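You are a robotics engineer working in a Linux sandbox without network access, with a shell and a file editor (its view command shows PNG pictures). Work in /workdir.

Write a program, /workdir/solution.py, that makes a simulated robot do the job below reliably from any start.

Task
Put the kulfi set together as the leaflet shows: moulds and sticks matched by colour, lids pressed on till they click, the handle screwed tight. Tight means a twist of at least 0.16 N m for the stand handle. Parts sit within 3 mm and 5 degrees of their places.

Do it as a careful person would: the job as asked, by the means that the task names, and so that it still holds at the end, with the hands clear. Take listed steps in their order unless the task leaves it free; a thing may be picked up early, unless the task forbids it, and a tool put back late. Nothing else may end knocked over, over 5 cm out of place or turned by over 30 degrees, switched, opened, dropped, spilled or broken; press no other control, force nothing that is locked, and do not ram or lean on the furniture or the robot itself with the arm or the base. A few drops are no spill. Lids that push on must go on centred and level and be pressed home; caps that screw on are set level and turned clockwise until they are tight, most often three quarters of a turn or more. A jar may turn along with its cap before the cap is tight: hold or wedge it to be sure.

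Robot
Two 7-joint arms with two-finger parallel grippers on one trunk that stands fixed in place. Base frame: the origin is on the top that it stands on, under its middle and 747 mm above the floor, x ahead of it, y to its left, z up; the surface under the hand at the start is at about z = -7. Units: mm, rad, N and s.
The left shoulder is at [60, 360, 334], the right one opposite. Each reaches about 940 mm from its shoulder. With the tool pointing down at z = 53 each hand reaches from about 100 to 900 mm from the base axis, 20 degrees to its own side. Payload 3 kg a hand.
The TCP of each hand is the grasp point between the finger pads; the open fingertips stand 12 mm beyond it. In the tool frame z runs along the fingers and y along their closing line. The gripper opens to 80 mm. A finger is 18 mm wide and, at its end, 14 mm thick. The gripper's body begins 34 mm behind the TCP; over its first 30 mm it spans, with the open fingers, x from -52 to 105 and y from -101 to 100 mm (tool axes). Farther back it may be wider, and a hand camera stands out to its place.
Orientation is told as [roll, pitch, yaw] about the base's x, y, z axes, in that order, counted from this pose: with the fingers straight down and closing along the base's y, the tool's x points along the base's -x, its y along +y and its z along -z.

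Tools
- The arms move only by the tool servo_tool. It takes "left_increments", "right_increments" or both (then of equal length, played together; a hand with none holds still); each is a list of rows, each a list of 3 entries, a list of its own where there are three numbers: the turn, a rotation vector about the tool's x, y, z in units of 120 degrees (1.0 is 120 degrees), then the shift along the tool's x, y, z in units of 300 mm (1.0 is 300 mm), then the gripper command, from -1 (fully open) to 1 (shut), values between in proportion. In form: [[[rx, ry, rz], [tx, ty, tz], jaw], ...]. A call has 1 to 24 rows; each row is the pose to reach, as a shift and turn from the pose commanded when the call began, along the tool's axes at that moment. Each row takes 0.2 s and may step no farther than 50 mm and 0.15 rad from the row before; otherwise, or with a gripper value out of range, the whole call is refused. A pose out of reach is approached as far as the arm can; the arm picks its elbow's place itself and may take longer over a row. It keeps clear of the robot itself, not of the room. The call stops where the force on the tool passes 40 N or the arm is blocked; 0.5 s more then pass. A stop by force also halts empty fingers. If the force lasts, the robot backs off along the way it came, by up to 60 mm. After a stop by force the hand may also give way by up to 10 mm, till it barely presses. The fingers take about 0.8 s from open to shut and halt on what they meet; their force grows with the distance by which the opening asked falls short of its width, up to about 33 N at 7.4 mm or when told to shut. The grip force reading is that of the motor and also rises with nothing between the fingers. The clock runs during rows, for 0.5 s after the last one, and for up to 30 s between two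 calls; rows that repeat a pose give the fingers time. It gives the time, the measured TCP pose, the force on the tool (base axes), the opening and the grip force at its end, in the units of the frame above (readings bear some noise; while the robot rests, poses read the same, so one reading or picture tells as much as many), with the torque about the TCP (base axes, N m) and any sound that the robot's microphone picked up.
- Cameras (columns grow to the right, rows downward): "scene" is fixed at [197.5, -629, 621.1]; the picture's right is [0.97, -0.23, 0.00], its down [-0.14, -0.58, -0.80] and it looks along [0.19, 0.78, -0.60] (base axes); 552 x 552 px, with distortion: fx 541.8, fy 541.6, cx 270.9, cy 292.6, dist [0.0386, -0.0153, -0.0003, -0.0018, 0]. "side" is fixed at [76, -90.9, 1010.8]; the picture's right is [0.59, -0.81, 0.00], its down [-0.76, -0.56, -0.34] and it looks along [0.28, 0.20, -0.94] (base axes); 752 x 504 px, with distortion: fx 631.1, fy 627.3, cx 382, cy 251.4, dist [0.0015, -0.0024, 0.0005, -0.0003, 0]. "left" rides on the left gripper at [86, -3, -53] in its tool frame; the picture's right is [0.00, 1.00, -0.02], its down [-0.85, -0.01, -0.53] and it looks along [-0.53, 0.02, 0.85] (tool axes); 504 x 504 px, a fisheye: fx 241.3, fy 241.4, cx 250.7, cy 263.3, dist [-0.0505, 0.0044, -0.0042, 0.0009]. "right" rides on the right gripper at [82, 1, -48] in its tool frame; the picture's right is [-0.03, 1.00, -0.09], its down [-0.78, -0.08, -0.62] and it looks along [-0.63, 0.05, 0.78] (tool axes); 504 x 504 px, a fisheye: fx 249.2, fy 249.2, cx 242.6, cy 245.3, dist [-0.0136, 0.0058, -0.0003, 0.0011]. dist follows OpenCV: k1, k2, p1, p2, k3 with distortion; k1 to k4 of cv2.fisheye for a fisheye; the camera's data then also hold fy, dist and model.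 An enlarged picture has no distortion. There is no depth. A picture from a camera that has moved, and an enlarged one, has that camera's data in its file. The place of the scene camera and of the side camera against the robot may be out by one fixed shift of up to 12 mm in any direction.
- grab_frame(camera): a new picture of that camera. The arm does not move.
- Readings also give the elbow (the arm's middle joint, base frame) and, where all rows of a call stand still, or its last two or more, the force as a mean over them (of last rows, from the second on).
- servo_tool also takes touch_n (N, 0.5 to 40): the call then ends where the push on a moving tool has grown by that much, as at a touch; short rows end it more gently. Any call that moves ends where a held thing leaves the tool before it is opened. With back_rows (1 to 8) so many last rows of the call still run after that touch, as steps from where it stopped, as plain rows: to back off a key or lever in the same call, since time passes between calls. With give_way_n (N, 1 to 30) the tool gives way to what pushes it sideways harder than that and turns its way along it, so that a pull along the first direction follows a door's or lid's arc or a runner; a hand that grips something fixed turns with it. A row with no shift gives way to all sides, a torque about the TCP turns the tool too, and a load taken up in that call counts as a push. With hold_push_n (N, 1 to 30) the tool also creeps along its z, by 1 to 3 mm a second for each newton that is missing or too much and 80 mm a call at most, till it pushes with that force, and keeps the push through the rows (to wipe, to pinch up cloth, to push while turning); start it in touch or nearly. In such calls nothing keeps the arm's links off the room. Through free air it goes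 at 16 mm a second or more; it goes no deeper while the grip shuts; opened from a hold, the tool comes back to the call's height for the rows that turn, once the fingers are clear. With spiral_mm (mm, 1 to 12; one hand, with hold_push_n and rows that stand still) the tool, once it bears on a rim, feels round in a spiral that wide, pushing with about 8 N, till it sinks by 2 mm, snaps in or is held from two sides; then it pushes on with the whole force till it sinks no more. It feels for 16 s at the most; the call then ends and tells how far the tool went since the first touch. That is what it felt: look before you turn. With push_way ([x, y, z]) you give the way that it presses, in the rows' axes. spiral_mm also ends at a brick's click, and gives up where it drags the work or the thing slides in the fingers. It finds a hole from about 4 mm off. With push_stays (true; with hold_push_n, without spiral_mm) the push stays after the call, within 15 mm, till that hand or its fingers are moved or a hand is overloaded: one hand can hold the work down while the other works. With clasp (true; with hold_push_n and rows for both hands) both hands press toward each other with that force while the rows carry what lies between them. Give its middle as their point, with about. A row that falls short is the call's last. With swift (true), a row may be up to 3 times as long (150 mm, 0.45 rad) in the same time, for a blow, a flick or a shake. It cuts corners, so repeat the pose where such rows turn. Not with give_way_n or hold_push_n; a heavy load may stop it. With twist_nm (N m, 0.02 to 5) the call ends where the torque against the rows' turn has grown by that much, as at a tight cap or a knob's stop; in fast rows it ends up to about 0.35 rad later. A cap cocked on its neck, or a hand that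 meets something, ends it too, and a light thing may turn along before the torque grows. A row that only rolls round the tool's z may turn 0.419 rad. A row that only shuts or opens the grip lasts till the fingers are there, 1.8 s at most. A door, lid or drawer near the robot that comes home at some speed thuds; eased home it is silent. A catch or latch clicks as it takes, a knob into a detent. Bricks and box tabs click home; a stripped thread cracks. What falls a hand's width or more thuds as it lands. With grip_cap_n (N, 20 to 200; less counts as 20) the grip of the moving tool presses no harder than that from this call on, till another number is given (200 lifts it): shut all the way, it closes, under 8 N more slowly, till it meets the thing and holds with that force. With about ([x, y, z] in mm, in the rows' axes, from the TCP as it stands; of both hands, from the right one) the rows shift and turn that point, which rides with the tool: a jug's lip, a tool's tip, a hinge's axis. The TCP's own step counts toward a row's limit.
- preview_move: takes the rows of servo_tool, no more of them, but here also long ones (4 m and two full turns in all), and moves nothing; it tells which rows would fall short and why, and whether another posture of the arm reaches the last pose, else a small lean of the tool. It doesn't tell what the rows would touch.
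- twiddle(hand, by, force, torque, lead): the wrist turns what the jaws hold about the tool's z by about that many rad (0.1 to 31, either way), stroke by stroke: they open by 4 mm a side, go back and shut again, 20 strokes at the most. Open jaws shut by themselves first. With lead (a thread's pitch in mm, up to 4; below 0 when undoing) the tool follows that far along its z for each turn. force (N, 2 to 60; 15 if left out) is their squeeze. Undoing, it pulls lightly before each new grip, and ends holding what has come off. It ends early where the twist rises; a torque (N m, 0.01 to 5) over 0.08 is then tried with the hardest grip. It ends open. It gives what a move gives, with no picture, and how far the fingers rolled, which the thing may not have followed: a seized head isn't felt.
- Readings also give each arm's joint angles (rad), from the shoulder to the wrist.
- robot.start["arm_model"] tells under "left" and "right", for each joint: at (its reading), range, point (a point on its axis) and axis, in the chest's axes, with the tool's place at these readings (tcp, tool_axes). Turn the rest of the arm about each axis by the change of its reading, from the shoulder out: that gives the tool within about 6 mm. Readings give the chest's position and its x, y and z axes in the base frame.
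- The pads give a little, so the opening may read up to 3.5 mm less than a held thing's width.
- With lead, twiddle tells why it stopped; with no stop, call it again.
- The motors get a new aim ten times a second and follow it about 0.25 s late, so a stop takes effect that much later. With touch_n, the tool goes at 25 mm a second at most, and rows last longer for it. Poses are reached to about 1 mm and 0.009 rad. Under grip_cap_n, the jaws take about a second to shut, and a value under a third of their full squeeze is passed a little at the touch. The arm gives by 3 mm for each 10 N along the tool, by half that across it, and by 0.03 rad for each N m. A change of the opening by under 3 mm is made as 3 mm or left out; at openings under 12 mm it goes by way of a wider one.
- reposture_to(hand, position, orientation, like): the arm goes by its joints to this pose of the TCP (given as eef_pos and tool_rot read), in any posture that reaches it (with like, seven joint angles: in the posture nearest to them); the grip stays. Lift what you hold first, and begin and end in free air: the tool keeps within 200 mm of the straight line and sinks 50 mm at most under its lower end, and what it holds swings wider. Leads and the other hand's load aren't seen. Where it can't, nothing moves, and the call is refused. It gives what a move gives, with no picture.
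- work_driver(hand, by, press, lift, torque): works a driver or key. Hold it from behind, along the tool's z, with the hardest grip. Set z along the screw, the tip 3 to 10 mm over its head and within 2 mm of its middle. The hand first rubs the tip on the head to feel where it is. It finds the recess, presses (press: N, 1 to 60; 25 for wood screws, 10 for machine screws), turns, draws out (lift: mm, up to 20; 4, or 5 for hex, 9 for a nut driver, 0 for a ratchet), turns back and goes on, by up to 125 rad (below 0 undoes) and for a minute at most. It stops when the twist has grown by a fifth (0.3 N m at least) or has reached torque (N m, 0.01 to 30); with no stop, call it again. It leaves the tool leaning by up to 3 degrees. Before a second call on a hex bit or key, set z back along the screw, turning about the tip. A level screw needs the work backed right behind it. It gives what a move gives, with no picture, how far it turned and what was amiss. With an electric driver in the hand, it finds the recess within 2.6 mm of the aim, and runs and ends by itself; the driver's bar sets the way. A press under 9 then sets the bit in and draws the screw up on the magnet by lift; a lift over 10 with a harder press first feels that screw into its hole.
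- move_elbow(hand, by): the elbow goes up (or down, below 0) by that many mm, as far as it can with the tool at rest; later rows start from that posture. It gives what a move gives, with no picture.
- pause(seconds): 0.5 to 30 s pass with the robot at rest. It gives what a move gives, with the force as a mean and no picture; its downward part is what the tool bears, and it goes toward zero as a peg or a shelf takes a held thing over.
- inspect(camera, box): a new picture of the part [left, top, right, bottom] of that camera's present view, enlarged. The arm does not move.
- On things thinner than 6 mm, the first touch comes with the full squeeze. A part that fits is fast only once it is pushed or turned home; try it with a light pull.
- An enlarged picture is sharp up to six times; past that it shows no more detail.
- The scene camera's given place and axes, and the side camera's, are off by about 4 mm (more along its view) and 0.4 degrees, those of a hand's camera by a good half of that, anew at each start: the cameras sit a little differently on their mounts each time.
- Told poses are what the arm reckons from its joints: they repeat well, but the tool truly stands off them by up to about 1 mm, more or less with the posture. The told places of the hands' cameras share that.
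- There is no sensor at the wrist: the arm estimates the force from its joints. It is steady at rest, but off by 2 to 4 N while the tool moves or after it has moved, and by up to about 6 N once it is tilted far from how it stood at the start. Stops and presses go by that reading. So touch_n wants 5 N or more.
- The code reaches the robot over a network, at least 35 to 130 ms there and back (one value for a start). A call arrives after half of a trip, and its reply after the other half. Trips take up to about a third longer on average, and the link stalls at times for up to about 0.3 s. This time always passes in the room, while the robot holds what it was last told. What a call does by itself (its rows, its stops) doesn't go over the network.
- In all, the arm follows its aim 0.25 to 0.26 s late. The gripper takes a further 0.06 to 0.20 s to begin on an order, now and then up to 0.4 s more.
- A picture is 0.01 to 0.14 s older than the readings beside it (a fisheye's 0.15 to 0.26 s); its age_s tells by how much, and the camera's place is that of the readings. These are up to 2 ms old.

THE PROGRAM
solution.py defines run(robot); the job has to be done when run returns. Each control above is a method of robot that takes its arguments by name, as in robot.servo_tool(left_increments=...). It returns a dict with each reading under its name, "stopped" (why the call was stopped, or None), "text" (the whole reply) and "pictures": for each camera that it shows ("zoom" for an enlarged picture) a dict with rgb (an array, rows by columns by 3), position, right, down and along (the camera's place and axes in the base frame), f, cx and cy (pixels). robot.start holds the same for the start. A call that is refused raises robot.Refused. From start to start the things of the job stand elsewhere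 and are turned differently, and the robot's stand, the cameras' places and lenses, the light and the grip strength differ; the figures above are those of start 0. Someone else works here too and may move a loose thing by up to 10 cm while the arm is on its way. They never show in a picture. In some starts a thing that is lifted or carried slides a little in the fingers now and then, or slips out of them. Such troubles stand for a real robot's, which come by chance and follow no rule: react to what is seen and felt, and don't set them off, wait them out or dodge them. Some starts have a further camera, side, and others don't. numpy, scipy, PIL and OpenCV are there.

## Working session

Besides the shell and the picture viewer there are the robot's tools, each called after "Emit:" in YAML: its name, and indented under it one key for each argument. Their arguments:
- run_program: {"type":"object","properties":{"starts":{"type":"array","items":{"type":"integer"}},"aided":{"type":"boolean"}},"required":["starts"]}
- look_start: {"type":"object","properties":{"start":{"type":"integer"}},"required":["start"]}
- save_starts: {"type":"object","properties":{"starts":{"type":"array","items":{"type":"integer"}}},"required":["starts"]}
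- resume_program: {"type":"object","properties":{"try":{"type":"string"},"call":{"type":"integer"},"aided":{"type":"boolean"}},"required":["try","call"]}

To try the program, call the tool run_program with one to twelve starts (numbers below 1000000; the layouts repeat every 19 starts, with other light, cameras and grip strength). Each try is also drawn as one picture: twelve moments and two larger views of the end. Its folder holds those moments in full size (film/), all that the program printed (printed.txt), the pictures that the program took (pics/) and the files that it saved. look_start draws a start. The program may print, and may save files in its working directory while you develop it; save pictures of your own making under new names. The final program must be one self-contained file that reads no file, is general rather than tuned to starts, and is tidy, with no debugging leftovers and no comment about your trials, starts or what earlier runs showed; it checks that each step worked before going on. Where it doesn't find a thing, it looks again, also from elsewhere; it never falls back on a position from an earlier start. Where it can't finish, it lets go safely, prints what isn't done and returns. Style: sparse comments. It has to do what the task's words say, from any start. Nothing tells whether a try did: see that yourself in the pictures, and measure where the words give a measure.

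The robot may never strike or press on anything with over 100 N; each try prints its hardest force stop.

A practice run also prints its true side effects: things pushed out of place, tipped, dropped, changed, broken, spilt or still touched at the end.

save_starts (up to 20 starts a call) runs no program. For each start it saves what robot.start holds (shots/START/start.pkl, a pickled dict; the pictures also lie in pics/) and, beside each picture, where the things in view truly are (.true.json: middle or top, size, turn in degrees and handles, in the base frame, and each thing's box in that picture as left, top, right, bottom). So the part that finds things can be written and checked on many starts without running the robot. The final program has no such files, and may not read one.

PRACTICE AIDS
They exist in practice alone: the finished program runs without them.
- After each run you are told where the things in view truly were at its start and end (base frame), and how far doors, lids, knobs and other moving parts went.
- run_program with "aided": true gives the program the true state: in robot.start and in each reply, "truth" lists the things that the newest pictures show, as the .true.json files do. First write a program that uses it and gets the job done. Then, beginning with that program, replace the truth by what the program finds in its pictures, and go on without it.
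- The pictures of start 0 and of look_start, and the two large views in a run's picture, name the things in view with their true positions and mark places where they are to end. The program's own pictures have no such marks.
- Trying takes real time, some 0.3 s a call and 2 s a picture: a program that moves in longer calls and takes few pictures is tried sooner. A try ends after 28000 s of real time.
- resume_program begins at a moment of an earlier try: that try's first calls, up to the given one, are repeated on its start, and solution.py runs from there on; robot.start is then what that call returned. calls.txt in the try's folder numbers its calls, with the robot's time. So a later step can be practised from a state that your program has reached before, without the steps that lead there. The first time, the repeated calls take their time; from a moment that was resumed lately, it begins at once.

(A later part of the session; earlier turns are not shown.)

Emit:
run_program:
  starts: [0,2,5,10,12,17]
  aided: true

```text
start 0: the program ran to its end; ended at 1013 s after 600 calls; force stops 0; side effects: kulfi mould4 is still touched; picture: runs/012_start0/film.png
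truly, at the start (base frame, mm): kulfi stand middle [300.0, 173.0, 35.0], turned -106.0 degrees; yellow kulfi mould middle [272.0, 309.0, 38.0], turned -29.0 degrees; yellow kulfi stick middle [455.0, -49.0, 53.0], turned -94.0 degrees; green kulfi mould middle [385.0, 516.0, 38.0], turned 75.0 degrees; green kulfi stick middle [451.0, -135.0, 53.0], turned -94.0 degrees; pink kulfi mould middle [252.0, 530.0, 38.0], turned -145.0 degrees; pink kulfi stick middle [459.0, -8.0, 53.0], turned -94.0 degrees; yellow kulfi mould middle [263.0, 432.0, 38.0], turned -12.0 degrees; yellow kulfi stick middle [448.0, -175.0, 53.0], turned -94.0 degrees; green kulfi mould middle [361.0, 348.0, 38.0], turned -81.0 degrees; green kulfi stick middle [445.0, -219.0, 53.0], turned -94.0 degrees; pink kulfi mould middle [412.0, 418.0, 38.0], turned 82.0 degrees; pink kulfi stick middle [454.0, -91.0, 53.0], turned -94.0 degrees; stand handle middle [465.0, 389.0, 43.0], turned 29.0 degrees; mould lid middle [347.0, -88.0, 5.0], turned -54.0 degrees; mould lid middle [260.0, -33.0, 5.0], turned -8.0 degrees
truly, at the end (base frame, mm): kulfi stand middle [300.0, 175.0, 35.0], turned -109.0 degrees; yellow kulfi mould middle [280.0, 115.0, 41.0], turned -66.0 degrees; yellow kulfi stick middle [455.0, -49.0, 53.0], turned -94.0 degrees; green kulfi mould middle [340.0, 129.0, 41.0], turned 45.0 degrees; green kulfi stick middle [451.0, -135.0, 53.0], turned -94.0 degrees; pink kulfi mould middle [239.0, 163.0, 41.0], turned 47.0 degrees; pink kulfi stick middle [459.0, -8.0, 53.0], turned -94.0 degrees; yellow kulfi mould middle [320.0, 233.0, 41.0], turned 56.0 degrees; yellow kulfi stick middle [448.0, -175.0, 53.0], turned -94.0 degrees; green kulfi mould middle [519.0, -330.0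, 269.0], turned 162.0 degrees; green kulfi stick middle [445.0, -219.0, 53.0], turned -94.0 degrees; pink kulfi mould middle [361.0, 186.0, 41.0], turned 134.0 degrees; pink kulfi stick middle [454.0, -91.0, 53.0], turned -94.0 degrees; stand handle middle [300.0, 175.0, 111.0], turned -62.0 degrees; mould lid middle [347.0, -88.0, 5.0], turned -54.0 degrees; mould lid middle [260.0, -33.0, 5.0], turned -8.0 degrees
Looking again: the hand met something beside the green mould.
Looking again: the green mould does not go in.
Looking again: the green mould does not go in.
Looking again: the green mould does not go in.
calls 600 time 1013.2

start 2: the program ran to its end; ended at 753 s after 482 calls; force stops 0; side effects: none; picture: runs/012_start2/film.png
truly, at the start (base frame, mm): kulfi stand middle [389.0, 212.0, 46.0], turned -69.0 degrees; yellow kulfi mould middle [406.0, 463.0, 48.0], turned -60.0 degrees; yellow kulfi stick middle [446.0, -23.0, 66.0], turned -89.0 degrees; green kulfi mould middle [310.0, 484.0, 48.0], turned -74.0 degrees; green kulfi stick middle [448.0, -117.0, 66.0], turned -89.0 degrees; pink kulfi mould middle [277.0, 568.0, 48.0], turned -70.0 degrees; pink kulfi stick middle [445.0, 24.0, 66.0], turned -89.0 degrees; yellow kulfi mould middle [315.0, 391.0, 48.0], turned -79.0 degrees; yellow kulfi stick middle [449.0, -165.0, 66.0], turned -89.0 degrees; green kulfi mould middle [378.0, 579.0, 48.0], turned -92.0 degrees; green kulfi stick middle [450.0, -212.0, 66.0], turned -89.0 degrees; pink kulfi mould middle [380.0, 376.0, 48.0], turned -131.0 degrees; pink kulfi stick middle [447.0, -70.0, 66.0], turned -89.0 degrees; stand handle middle [485.0, 441.0, 54.0], turned -81.0 degrees; mould lid middle [326.0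, -91.0, 13.0], turned -115.0 degrees; mould lid middle [235.0, -7.0, 13.0], turned 151.0 degrees
truly, at the end (base frame, mm): kulfi stand middle [389.0, 212.0, 46.0], turned -69.0 degrees; yellow kulfi mould middle [413.0, 148.0, 53.0], turned -113.0 degrees; yellow kulfi stick middle [446.0, -23.0, 66.0], turned -89.0 degrees; green kulfi mould middle [264.0, 551.0, 22.0], turned -130.0 degrees; green kulfi stick middle [448.0, -117.0, 66.0], turned -89.0 degrees; pink kulfi mould middle [347.0, 159.0, 53.0], turned 72.0 degrees; pink kulfi stick middle [445.0, 24.0, 66.0], turned -89.0 degrees; yellow kulfi mould middle [365.0, 276.0, 53.0], turned -42.0 degrees; yellow kulfi stick middle [449.0, -165.0, 66.0], turned -89.0 degrees; green kulfi mould middle [456.0, 202.0, 53.0], turned -168.0 degrees; green kulfi stick middle [450.0, -212.0, 66.0], turned -89.0 degrees; pink kulfi mould middle [433.0, 265.0, 53.0], turned -124.0 degrees; pink kulfi stick middle [447.0, -70.0, 66.0], turned -89.0 degrees; stand handle middle [389.0, 212.0, 130.0], turned 58.0 degrees; mould lid middle [326.0, -91.0, 13.0], turned -115.0 degrees; mould lid middle [235.0, -7.0, 13.0], turned 151.0 degrees
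Looking again: the green mould slipped out of the fingers.
Looking again: the green mould is not where it was.
Looking again: the green mould is not where it was.
Looking again: the green mould is not where it was.
calls 482 time 752.8

start 5: the program ran to its end; ended at 1065 s after 696 calls; force stops 0; side effects: none; picture: runs/012_start5/film.png
truly, at the start (base frame, mm): kulfi stand middle [344.0, 122.0, 41.0], turned -79.0 degrees; yellow kulfi mould middle [200.0, 494.0, 44.0], turned -131.0 degrees; yellow kulfi stick middle [437.0, -87.0, 59.0], turned -91.0 degrees; green kulfi mould middle [333.0, 401.0, 44.0], turned 39.0 degrees; green kulfi stick middle [439.0, -171.0, 59.0], turned -91.0 degrees; pink kulfi mould middle [236.0, 395.0, 44.0], turned -34.0 degrees; pink kulfi stick middle [438.0, -46.0, 59.0], turned -91.0 degrees; yellow kulfi mould middle [317.0, 308.0, 44.0], turned 80.0 degrees; yellow kulfi stick middle [436.0, -212.0, 59.0], turned -91.0 degrees; green kulfi mould middle [289.0, 470.0, 44.0], turned -45.0 degrees; green kulfi stick middle [436.0, -255.0, 59.0], turned -91.0 degrees; pink kulfi mould middle [226.0, 287.0, 44.0], turned 78.0 degrees; pink kulfi stick middle [438.0, -128.0, 59.0], turned -91.0 degrees; stand handle middle [394.0, 371.0, 49.0], turned -118.0 degrees; mould lid middle [361.0, -163.0, 12.0], turned 86.0 degrees; mould lid middle [263.0, -40.0, 12.0], turned -12.0 degrees
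truly, at the end (base frame, mm): kulfi stand middle [344.0, 123.0, 41.0], turned -79.0 degrees; yellow kulfi mould middle [333.0, 183.0, 48.0], turned -124.0 degrees; yellow kulfi stick middle [437.0, -87.0, 59.0], turned -91.0 degrees; green kulfi mould middle [402.0, 103.0, 48.0], turned 55.0 degrees; green kulfi stick middle [439.0, -171.0, 59.0], turned -91.0 degrees; pink kulfi mould middle [391.0, 163.0, 48.0], turned -79.0 degrees; pink kulfi stick middle [438.0, -46.0, 59.0], turned -91.0 degrees; yellow kulfi mould middle [354.0, 64.0, 48.0], turned 60.0 degrees; yellow kulfi stick middle [436.0, -212.0, 59.0], turned -91.0 degrees; green kulfi mould middle [287.0, 144.0, 48.0], turned 150.0 degrees; green kulfi stick middle [437.0, -255.0, 59.0], turned -91.0 degrees; pink kulfi mould middle [297.0, 84.0, 48.0], turned -18.0 degrees; pink kulfi stick middle [438.0, -128.0, 59.0], turned -91.0 degrees; stand handle middle [344.0, 123.0, 116.0], turned 106.0 degrees; mould lid middle [297.0, 84.0, 88.0], turned -100.0 degrees; mould lid middle [354.0, 64.0, 88.0], turned 12.0 degrees
Looking again: the white lid does not go in.
Looking again: the white lid does not go in.
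Looking again: the white lid does not go in.
Looking again: the left arm fell short.
calls 696 time 1065.2

start 10: the program ran to its end; ended at 1280 s after 774 calls; force stops 1, the hardest at 44 N; side effects: none; picture: runs/012_start10/film.png
truly, at the start (base frame, mm): kulfi stand middle [319.0, 206.0, 42.0], turned -100.0 degrees; yellow kulfi mould middle [218.0, 426.0, 45.0], turned -51.0 degrees; yellow kulfi stick middle [461.0, 3.0, 63.0], turned -88.0 degrees; green kulfi mould middle [240.0, 594.0, 45.0], turned 37.0 degrees; green kulfi stick middle [464.0, -92.0, 63.0], turned -88.0 degrees; pink kulfi mould middle [310.0, 519.0, 45.0], turned 117.0 degrees; pink kulfi stick middle [459.0, 50.0, 63.0], turned -88.0 degrees; yellow kulfi mould middle [297.0, 449.0, 45.0], turned -11.0 degrees; yellow kulfi stick middle [466.0, -139.0, 63.0], turned -88.0 degrees; green kulfi mould middle [219.0, 529.0, 45.0], turned 75.0 degrees; green kulfi stick middle [468.0, -186.0, 63.0], turned -88.0 degrees; pink kulfi mould middle [326.0, 592.0, 45.0], turned -72.0 degrees; pink kulfi stick middle [462.0, -44.0, 63.0], turned -88.0 degrees; stand handle middle [411.0, 473.0, 50.0], turned -106.0 degrees; mould lid middle [329.0, -63.0, 9.0], turned 37.0 degrees; mould lid middle [239.0, 2.0, 9.0], turned 152.0 degrees
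truly, at the end (base frame, mm): kulfi stand middle [319.0, 206.0, 42.0], turned -100.0 degrees; yellow kulfi mould middle [308.0, 139.0, 49.0], turned -117.0 degrees; yellow kulfi stick middle [461.0, 3.0, 63.0], turned -88.0 degrees; green kulfi mould middle [372.0, 162.0, 49.0], turned -12.0 degrees; green kulfi stick middle [464.0, -92.0, 63.0], turned -88.0 degrees; pink kulfi mould middle [255.0, 181.0, 49.0], turned -34.0 degrees; pink kulfi stick middle [459.0, 50.0, 63.0], turned -88.0 degrees; yellow kulfi mould middle [331.0, 273.0, 49.0], turned -34.0 degrees; yellow kulfi stick middle [466.0, -139.0, 63.0], turned -88.0 degrees; green kulfi mould middle [266.0, 249.0, 49.0], turned 90.0 degrees; green kulfi stick middle [468.0, -186.0, 63.0], turned -88.0 degrees; pink kulfi mould middle [383.0, 230.0, 49.0], turned -47.0 degrees; pink kulfi stick middle [462.0, -44.0, 63.0], turned -88.0 degrees; stand handle middle [319.0, 206.0, 127.0], turned 14.0 degrees; mould lid middle [383.0, 230.0, 95.0], turned 85.0 degrees; mould lid middle [308.0, 139.0, 95.0], turned -42.0 degrees
Looking again: the left arm fell short.
Looking again: the white lid is not where it was.
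Looking again: the white lid does not go in.
Looking again: no lid can be reached.
calls 774 time 1280.2

start 12: the program ran to its end; ended at 705 s after 410 calls; force stops 0; side effects: none; picture: runs/012_start12/film.png
truly, at the start (base frame, mm): kulfi stand middle [386.0, 130.0, 34.0], turned -89.0 degrees; yellow kulfi mould middle [371.0, -29.0, 37.0], turned 92.0 degrees; yellow kulfi stick middle [539.0, 465.0, 52.0], turned -100.0 degrees; green kulfi mould middle [368.0, -218.0, 37.0], turned 99.0 degrees; green kulfi stick middle [525.0, 385.0, 52.0], turned -100.0 degrees; pink kulfi mould middle [276.0, -210.0, 37.0], turned 48.0 degrees; pink kulfi stick middle [546.0, 506.0, 52.0], turned -100.0 degrees; yellow kulfi mould middle [289.0, -37.0, 37.0], turned -145.0 degrees; yellow kulfi stick middle [519.0, 344.0, 52.0], turned -100.0 degrees; green kulfi mould middle [345.0, -136.0, 37.0], turned -163.0 degrees; green kulfi stick middle [512.0, 304.0, 52.0], turned -100.0 degrees; pink kulfi mould middle [283.0, -136.0, 37.0], turned -43.0 degrees; pink kulfi stick middle [533.0, 424.0, 52.0], turned -100.0 degrees; stand handle middle [432.0, -182.0, 42.0], turned -148.0 degrees; mould lid middle [439.0, 401.0, 5.0], turned -38.0 degrees; mould lid middle [377.0, 519.0, 5.0], turned -109.0 degrees
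truly, at the end (base frame, mm): kulfi stand middle [386.0, 128.0, 34.0], turned -96.0 degrees; yellow kulfi mould middle [387.0, -80.0, 14.0], turned 34.0 degrees; yellow kulfi stick middle [539.0, 465.0, 52.0], turned -100.0 degrees; green kulfi mould middle [368.0, -218.0, 37.0], turned 99.0 degrees; green kulfi stick middle [525.0, 385.0, 52.0], turned -100.0 degrees; pink kulfi mould middle [276.0, -210.0, 37.0], turned 48.0 degrees; pink kulfi stick middle [546.0, 506.0, 52.0], turned -100.0 degrees; yellow kulfi mould middle [380.0, 69.0, 40.0], turned -137.0 degrees; yellow kulfi stick middle [519.0, 344.0, 52.0], turned -100.0 degrees; green kulfi mould middle [338.0, 162.0, 40.0], turned -95.0 degrees; green kulfi stick middle [512.0, 304.0, 52.0], turned -100.0 degrees; pink kulfi mould middle [440.0, 152.0, 40.0], turned -10.0 degrees; pink kulfi stick middle [533.0, 424.0, 52.0], turned -100.0 degrees; stand handle middle [386.0, 128.0, 107.0], turned -173.0 degrees; mould lid middle [439.0, 401.0, 5.0], turned -38.0 degrees; mould lid middle [377.0, 519.0, 5.0], turned -109.0 degrees
Looking again: the yellow mould is not where it was.
Looking again: the left arm fell short.
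Looking again: the yellow mould is not where it was.
Looking again: the yellow mould is not where it was.
calls 410 time 704.9

start 17: the program ran to its end; ended at 613 s after 370 calls; force stops 0; side effects: kulfi mould2 is still touched; picture: runs/012_start17/film.png
truly, at the start (base frame, mm): kulfi stand middle [304.0, -117.0, 34.0], turned 75.0 degrees; yellow kulfi mould middle [291.0, -273.0, 37.0], turned 159.0 degrees; yellow kulfi stick middle [462.0, 229.0, 53.0], turned -90.0 degrees; green kulfi mould middle [364.0, -300.0, 37.0], turned -153.0 degrees; green kulfi stick middle [463.0, 144.0, 53.0], turned -90.0 degrees; pink kulfi mould middle [257.0, -437.0, 37.0], turned 64.0 degrees; pink kulfi stick middle [461.0, 271.0, 53.0], turned -90.0 degrees; yellow kulfi mould middle [263.0, -349.0, 37.0], turned 47.0 degrees; yellow kulfi stick middle [462.0, 103.0, 53.0], turned -90.0 degrees; green kulfi mould middle [352.0, -448.0, 37.0], turned 122.0 degrees; green kulfi stick middle [462.0, 61.0, 53.0], turned -90.0 degrees; pink kulfi mould middle [349.0, -394.0, 37.0], turned 42.0 degrees; pink kulfi stick middle [463.0, 187.0, 53.0], turned -90.0 degrees; stand handle middle [425.0, -399.0, 42.0], turned 139.0 degrees; mould lid middle [409.0, 157.0, 5.0], turned -69.0 degrees; mould lid middle [280.0, 234.0, 5.0], turned 114.0 degrees
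truly, at the end (base frame, mm): kulfi stand middle [303.0, -117.0, 34.0], turned 72.0 degrees; yellow kulfi mould middle [323.0, -59.0, 41.0], turned -156.0 degrees; yellow kulfi stick middle [462.0, 229.0, 53.0], turned -90.0 degrees; green kulfi mould middle [262.0, -72.0, 41.0], turned -71.0 degrees; green kulfi stick middle [463.0, 144.0, 53.0], turned -90.0 degrees; pink kulfi mould middle [355.0, 146.0, 201.0], turned 107.0 degrees; pink kulfi stick middle [461.0, 271.0, 53.0], turned -90.0 degrees; yellow kulfi mould middle [284.0, -175.0, 41.0], turned -28.0 degrees; yellow kulfi stick middle [462.0, 103.0, 53.0], turned -90.0 degrees; green kulfi mould middle [345.0, -163.0, 41.0], turned 166.0 degrees; green kulfi stick middle [462.0, 61.0, 53.0], turned -90.0 degrees; pink kulfi mould middle [364.0, -104.0, 41.0], turned 102.0 degrees; pink kulfi stick middle [463.0, 187.0, 53.0], turned -90.0 degrees; stand handle middle [303.0, -117.0, 110.0], turned 51.0 degrees; mould lid middle [409.0, 157.0, 5.0], turned -69.0 degrees; mould lid middle [280.0, 234.0, 5.0], turned 114.0 degrees
Looking again: the right arm fell short.
Looking again: the right arm fell short.
Looking again: the right arm fell short.
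Looking again: the right arm fell short.
n run
    Job(robot).run()
    ~~~~~~~~~~~~~~^^
  File "solution.py", line 1264, in run
    self.park(arm)
    ~~~~~~~~~^^^^^
  File "solution.py", line 930, in park
    self.travel(arm, np.array([x + np.sqrt(480 ** 2 - min((aside - y) ** 2, 1e5)), aside, 300]), TOOL_DOWN)
    ~~~~~~~~~~~^^^^^^^^^^^^^^^^^^^^^^^^^^^^^^^^^^^^^^^^^^^^^^^^^^^^^^^^^^^^^^^^^^^^^^^^^^^^^^^^^^^^^^^^^^^^
  File "solution.py", line 922, in travel
    arm.follow(arm.line(np.r_[arm.place[:2], first], arm.axes, 30))
    ~~~~~~~~~~^^^^^^^^^^^^^^^^^^^^^^^^^^^^^^^^^^^^^^^^^^^^^^^^^^^^^
  File "solution.py", line 687, in follow
    raise Trouble(f"the {self.side} arm fell short")
<run_path>.Trouble: the right arm fell short

calls 370 time 613.0
```

```bash
cd /workdir; for s in 0 2 5 10 12 17; do echo "== $s"; grep -v "spot_stand\|twiddle\|SURVEY" runs/012_start$s/log.txt | grep -B3 -m2 TROUBLE | cut -c1-420 | sed 's/out of reach, approached as far as the arm can//'; done
```

```text
== 0
[378 658s]   fit locate green mould q0.98 d[-0.  -0.   0.1] tilt0.1/0.1 err[-0.7  1.1 -1.6] tt0
[380 660s]   !! servo_tool stopped in row 1 (right hand): the arm was blocked (forearm on something outside); the commanded pose is now the measured one []
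[380 660s]   feel 8 touch left over [ 0.   2.4 31.6] F [ 0.2 -0.9 -0.5]
[380 660s] TROUBLE the hand met something beside the green mould
--
[459 784s]   fit locate_held green mould q0.69 d[-0.1 -0.2  0. ] tilt0.1/0.5 err[-2.7 -2.9 -0.6] tt2
[460 784s]   fit locate_stand stand q0.84 d[-0.1 -0.1  0. ] yaw0.0 err[-0.5 -0.1] tt0
[462 790s]   feel 6 touch left over [-0.5 -0.6 10.6] F [ 0.3 -1.6 -0.2]
[463 792s] TROUBLE the green mould does not go in
== 2
[339 556s]   feel 8 free left over [-0.3  0.3  0.1] F [-2.6  0.3  0. ]
[340 558s]   width 45.6 q [-0.29, 0.12, -0.19, 2.66, 0.06, 0.99, -0.01]
[342 564s]   !! servo_tool stopped in row 7 (left hand): the held thing left the tool; the commanded pose is now the measured one ['heard: thud']
[342 564s] TROUBLE the green mould slipped out of the fingers
[376 601s] PLAN green mould [280.9 524.6   3.4] az1.00 left lean24 w47.4 cost9.9/0.4 cpu3
[387 622s]   fit locate green mould q0.20 d[0.6 1.5 0.2] tilt0.0/0.0
[387 622s] TROUBLE the green mould is not where it was
== 5
[480 753s]   feel 6 touch left over [ 0.5  1.1 15.1] F [0.2 0.4 1.9]
[481 756s]   feel 26 touch left over [ 0.8  1.  18.8] F [0.8 0.3 3.2]
[482 759s]   feel 34 touch left over [ 1.7  1.7 19.2] F [-0.8 -0.5  4.4]
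[483 761s] TROUBLE the white lid does not go in
--
[550 850s]   feel 6 touch left over [-0.1  1.  15. ] F [ 0.6 -0.4  1.8]
[551 853s]   feel 26 touch left over [ 0.9  1.5 18.9] F [ 1.7 -1.1  3.3]
[552 857s]   feel 34 touch left over [ 0.8  0.9 18.9] F [ 0.8 -1.   5.2]
[553 858s] TROUBLE the white lid does not go in
== 10
[320 572s]   !! servo_tool None ["left hand : row 3 (row 3: the arm would meet the robot's body; short by 14.0 mm and 0.0 rad)", [-0.843, -1.122, 1.119, 3.033, 1.436, 1.433, -2.276], [-0.101, -0.169, 0.162, 2.347, 0.026, 0.96, 0.045], [330.9, 277.6, 179.0], [538.2, -329.9, 300.4]]
[322 573s]   fit locate_held yellow mould q0.85 d[0.  0.1 0.2] tilt0.1/0.2 err[ 1.  -2.9  0. ] tt1
[323 573s]   fit locate_stand stand q0.97 d[ 0.  -0.8  0. ] yaw-0.1 err[ 0.3 -1.4] tt0
[324 575s] TROUBLE the left arm fell short
--
[452 770s] PLAN white lid [250.4 -70.6  -1. ] az1.00 left lean0 w15.7 cost0.4/0.0 cpu0
[460 785s]   fit locate white lid q0.84 d[2.6 5.6 3.1] tilt0.0/0.0
[464 789s]   fit locate white lid q0.14 d[3.5 0.2 0.2] tilt0.0/0.0
[464 789s] TROUBLE the white lid is not where it was
== 12
[200 396s] PLAN yellow mould [371.6 -30.5  -2.7] az1.00 right lean12 w41.1 cost0.5/0.2 cpu2
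[211 416s]   fit locate yellow mould q0.99 d[ 0.6  1.8 -0.9] tilt0.1/0.1 err[ 1.2  0.3 -0.9] tt0
[215 421s]   fit locate yellow mould q0.08 d[-0.3  0.5  0. ] tilt0.1/0.1
[215 421s] TROUBLE the yellow mould is not where it was
[250 462s] PLAN green mould [ 369.3 -218.6   -2.9] az1.00 left lean12 w41.1 cost0.5/0.2 cpu2
[252 473s]   !! servo_tool None ['left hand : row 21 (row 21: the arm would meet the other arm; short by 18.0 mm and 0.035 rad)', [0.562, 0.569, 0.461, 1.662, -0.204, 1.204, 0.208], [0.225, -0.168, -0.159, 2.346, -0.033, 0.96, 0.087], [420.5, -154.6, 191.7], [538.9, -329.9, 300.3]]
[252 473s] TROUBLE the left arm fell short
== 17
[361 593s]   feel 8 free left over [ 0.2 -0.  -0.2] F [0.5 0.1 3. ]
[362 595s]   width 38.5 q [-0.21, 0.04, -0.17, 2.87, 0.02, 0.86, 0.0]
[366 610s]   !! servo_tool None ['right hand : row 13 (row 13: the arm would meet the other arm; short by 9.0 mm and 0.0 rad)', [0.024, -0.162, 0.037, 2.342, 0.01, 0.963, 0.051], [0.572, 0.59, 0.454, 1.532, 0.113, 1.58, 0.641], [539.1, 329.6, 300.0], [356.4, 147.6, 235.7]]
[366 610s] TROUBLE the right arm fell short
[367 611s]   !! servo_tool None ['right hand : row 1 (row 1: the arm would meet the other arm; short by 12.0 mm and 0.0 rad)', [0.024, -0.162, 0.037, 2.342, 0.01, 0.963, 0.051], [0.572, 0.588, 0.456, 1.532, 0.113, 1.581, 0.641], [539.1, 329.5, 300.0], [356.4, 147.2, 236.5]]
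[367 611s] TROUBLE the right arm fell short
```

```bash
cd /workdir && ls dev runs && cat dev/build.sh dev/ed.py && cat dev/a_geom.py
```

```text
dev:
a_geom.py
b_vision.py
build.sh
c_arm.py
clean.py
d_plan.py
e_job.py
ed.py
kin.py
lib0.py
rec.py
rect.py
shape.py
sheet.py
t1.py
t2.py
t3.py
t4.py
t5.py
t6.py
t7.py
t8.py
t9.py
z_debug.py

runs:
002_start0
003_start0
004_start0
005_start0
006_start0
007_start0
008_start0
008_start10
008_start12
008_start13
008_start17
008_start2
008_start5
008_start6
009_start0
009_start13
009_start6
010_start0
011_start0
012_start0
012_start10
012_start12
012_start17
012_start2
012_start5
#!/bin/bash
# build.sh [dbg [most_troubles]]
cd /workdir
cat dev/a_geom.py dev/b_vision.py dev/c_arm.py dev/d_plan.py dev/e_job.py > dev/clean.py
cp dev/clean.py solution.py
if [ "$1" = dbg ]; then sed "s/_MOST$/${2:-4}/" dev/z_debug.py >> solution.py; fi
python -m pyflakes dev/clean.py 2>/dev/null; python -c "import ast;ast.parse(open('solution.py').read())" && wc -l dev/clean.py
def sub(p,*pairs):
    p='/workdir/dev/'+p; s=open(p).read()
    for a,b in pairs:
        assert s.count(a)>=1,(p,a); s=s.replace(a,b)
    open(p,'w').write(s)
def func(p,name,text,indent=4):
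    """replace a def (method if indent=4) by text"""
    import re
    p='/workdir/dev/'+p; s=open(p).read()
    m=list(re.finditer(r'^'+' '*indent+r'def '+name+r'\(.*\n(?:(?:'+' '*(indent+1)+r'.*)?\n)*',s,re.M)); assert len(m)==1,(name,len(m)); m=m[0]
    old=m.group(0); tail=old[len(old.rstrip('\n')):]
    open(p,'w').write(s[:m.start()]+(text.strip('\n')+tail if text else '')+s[m.end():])
"""Assembles the kulfi set in the leaflet's order: handle, moulds, lids, sticks.

The hand cameras find the parts by colour and refine them by fitting their outlines.
Lengths are in mm. Part sizes are those of a stand 178 mm wide; the set's scale is measured.
"""
import copy
from collections import Counter, namedtuple

import cv2
import numpy as np
from scipy.optimize import least_squares
from scipy.spatial.transform import Rotation

X, Y, UP = np.eye(3)
TOOL_DOWN = np.diag([-1.0, 1.0, -1.0])
RING_COLOURS = ("pink", "yellow", "green")
ORDER = ("handle", "mould", "lid", "stick")

# Outer profiles as (radius, height), and further circles that show on a part.
PROFILES = {
    "handle": [(10.5, 0), (10.6, 14.9), (6.7, 22.0), (6.7, 61.2), (16.4, 70.7), (16.6, 87.8), (14.3, 91.8)],
    "mould": [(13.5, 0), (21.25, 81.65), (20.55, 82.2)],
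    "lid": [(23.2, 0), (23.2, 11.3), (22.2, 12.3), (7.0, 12.35), (7.0, 16.7), (6.3, 17.4)],
    "stick": [(1.5, 0), (2.85, 2.5), (2.85, 75.0), (7.7, 75.05), (7.7, 78.5), (6.0, 80.5), (6.5, 109), (4.7, 114)],
    "socket": [(7.0, 0), (7.0, 33)],
    "post": [(7.8, 0), (7.8, 71.5), (3.8, 71.55), (3.8, 84)],
    "plate": [(89, 0), (89, 50.5)],
    "unknown": [(900, 0), (900, 135)],
}
CIRCLES = {"mould": [(19.7, 82.2)], "lid": [(4.8, 17.4), (3.4, 15.9)]}
BORES = {"lid": 4.8}
RING_PITCH, RING_OUTER, RING_INNER, PLATE_HEIGHT = 61.5, 25.3, 18.5, 50.5
# Height of a part's foot above the table when it is home, and when it starts to go in.
SEAT_HEIGHT = {"handle": 71.5, "mould": 7.0, "lid": 80.6, "stick": 23.0}
ENTRY_HEIGHT = {"handle": 84.0, "mould": 50.5, "lid": 89.3, "stick": 98.0}
TRAY_FLOOR = 4.0
GRIPPER_IN_PICTURE = np.s_[470:495, 200:300]


class Trouble(Exception):
    """A step did not work; the scene has to be looked at again."""


def unit(v):
    return v / np.maximum(np.linalg.norm(v, axis=-1, keepdims=True), 1e-9)


def turn(vector):
    return Rotation.from_rotvec(vector).as_matrix()


def rotvec(matrix):
    return Rotation.from_matrix(matrix).as_rotvec()


def swing(a, b):
    """Rotation vector of the shortest turn from direction a to direction b."""
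    normal = np.cross(a, b)
    sine = np.linalg.norm(normal)
    return (normal / sine if sine > 1e-6 else Y) * np.arctan2(sine, a @ b)


def heading(angle):
    return np.stack([np.cos(angle), np.sin(angle), np.zeros_like(angle)], axis=-1)


def eased(count):
    share = np.linspace(0, 1, count + 1)[1:]
    return share ** 2 * (3 - 2 * share)


def tool_axes(yaw, pitch=0.0):
    return turn(UP * yaw) @ turn(Y * pitch) @ TOOL_DOWN


def circle(centre, axis, radius, count):
    """Points on a circle and the tangents there."""
    out = heading(np.linspace(0, 2 * np.pi, count, endpoint=False)) @ turn(swing(UP, axis)).T
    return centre + radius * out, np.cross(axis, out)


class Body:
    """A solid of revolution that stands on `foot` along `axis`."""

    def __init__(self, kind, colour, scale, foot, axis=UP):
        self.kind, self.colour, self.scale = kind, colour, scale
        self.foot, self.axis = np.array(foot, float), np.array(axis, float)
        self.radii, self.levels = scale * np.array(PROFILES[kind], float).T
        self.radius, self.height = self.radii.max(), self.levels[-1]

    def __str__(self):
        return f"{self.colour} {self.kind}"

    @property
    def centre(self):
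        return self.foot + self.axis * self.height / 2

    @property
    def top(self):
        return self.foot + self.axis * self.height

    @property
    def upright(self):
        return self.axis[2] > 0.99

    def at(self, foot, axis=UP):
        return Body(self.kind, self.colour, self.scale, foot, axis)

    def moved(self, shift, spin, pivot):
        rotation = turn(spin)
        return self.at(pivot + shift + rotation @ (self.foot - pivot), rotation @ self.axis)

    def contains(self, points, grow):
        offset = points - self.foot
        level = offset @ self.axis
        radius = np.sqrt(np.maximum((offset ** 2).sum(-1) - level ** 2, 0))
        return ((level > -grow) & (level < self.height + grow)
                & (radius < np.interp(level, self.levels, self.radii) + grow)
                & (radius >= self.scale * BORES.get(self.kind, 0)))

    def hull(self):
        return np.vstack([circle(self.foot + self.axis * z, self.axis, r, 12)[0]
                          for r, z in zip(self.radii, self.levels)])

    def solids(self):
        return [self]

    def outline(self, eye):
        """Points, tangents and colour names along the edges that may show from `eye`."""
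        rings = list(zip(self.radii, self.levels)) + list(self.scale * np.array(CIRCLES.get(self.kind, [])))
        curves = [circle(self.foot + self.axis * z, self.axis, r, int(np.clip(3 * r, 12, 56))) for r, z in rings]
        eye_level = (eye - self.foot) @ self.axis
        across = eye - self.foot - eye_level * self.axis
        front = unit(across)
        side = np.cross(self.axis, front)
        for r0, z0, r1, z1 in zip(self.radii, self.levels, self.radii[1:], self.levels[1:]):
            cosine = (r0 + (r1 - r0) / (z1 - z0) * (eye_level - z0)) / max(np.linalg.norm(across), 1e-6)
            if z1 - z0 < 3 or abs(cosine) > 0.98:
                continue
            share = np.linspace(0, 1, int((z1 - z0) / 2.5) + 3)[1:-1, None]
            for sign in (-1, 1):
                out = cosine * front + sign * np.sqrt(1 - cosine ** 2) * side
                line = (r1 - r0) * out + (z1 - z0) * self.axis
                points = self.foot + r0 * out + z0 * self.axis + share * line
                curves.append((points, np.tile(unit(line), (len(points), 1))))
        points, tangents = map(np.vstack, zip(*curves))
        return points, tangents, np.full(len(points), self.colour)


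class Stand:
    """The stand with the parts that are home in it, kept as (kind, ring)."""

    def __init__(self, foot, yaw, scale, colours):
        self.foot, self.axes = np.array(foot, float), turn(UP * yaw)
        self.scale, self.colours = scale, colours
        self.fitted = set()

    @property
    def centre(self):
        return self.point(None, PLATE_HEIGHT)

    @property
    def yaw(self):
        return np.arctan2(self.axes[1, 0], self.axes[0, 0])

    def point(self, ring, height):
        offset = 0 if ring is None else RING_PITCH * heading(ring * np.pi / 3)
        return self.foot + self.scale * self.axes @ (offset + height * UP)

    def ring_centres(self):
        return np.array([self.point(ring, PLATE_HEIGHT) for ring in range(6)])

    def seat(self, kind, ring):
        """The part as it is to sit."""
        colour = {"handle": "blue", "lid": "white"}.get(kind) or self.colours[ring]
        return Body(kind, colour, self.scale, self.point(ring, SEAT_HEIGHT[kind]))

    def ring_at(self, part):
        if part.kind != "handle":
            return int(np.linalg.norm(self.ring_centres() - part.foot, axis=1).argmin())

    def vacant(self, kind):
        return [ring for ring in ([None] if kind == "handle" else range(6)) if (kind, ring) not in self.fitted]

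    def moved(self, shift, spin, pivot):
        new = copy.copy(self)
        new.foot, new.axes = pivot + shift + turn(spin) @ (self.foot - pivot), turn(spin) @ self.axes
        return new

    def hull(self):
        return circle(self.centre, UP, self.scale * (RING_PITCH + RING_OUTER), 24)[0]

    def solids(self):
        frame = [Body(kind, "steel", self.scale, self.foot, self.axes[:, 2]) for kind in ("plate", "post")]
        return frame + [self.seat(kind, ring) for kind, ring in self.fitted]

    def outline(self, eye):
        count = 32
        curves = [circle(centre, self.axes[:, 2], self.scale * radius, count)
                  for centre in self.ring_centres() for radius in (RING_OUTER, RING_INNER)]
        points, tangents = map(np.vstack, zip(*curves))
        return points, tangents, np.repeat(self.colours, 2 * count)


def hand_boxes(opening):
    """Lower and upper corners of boxes round the pads, fingers and gripper body, in the tool frame."""
    half = opening / 2
    finger = [((-9, half, -7), (9, half + 15, 12)),
              ((-10, half + 9, -12), (10, half + 17, -7)),
              ((-10, half + 9, -20), (10, half + 21, -12)),
              ((-11, half + 10, -34), (11, half + 26, -20))]
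    boxes = []
    for (x0, y0, z0), (x1, y1, z1) in finger:
        boxes += [((x0, y0, z0), (x1, y1, z1)), ((x0, -y1, z0), (x1, -y0, z1))]
    boxes += [((-21, -102, -56), (21, 102, -34)), ((-27, -104, -80), (27, 104, -56)),
              ((-32, -104, -126), (32, 104, -80)), ((-52, -16, -82), (-27, 16, -43))]
    return np.array(boxes, float)
```

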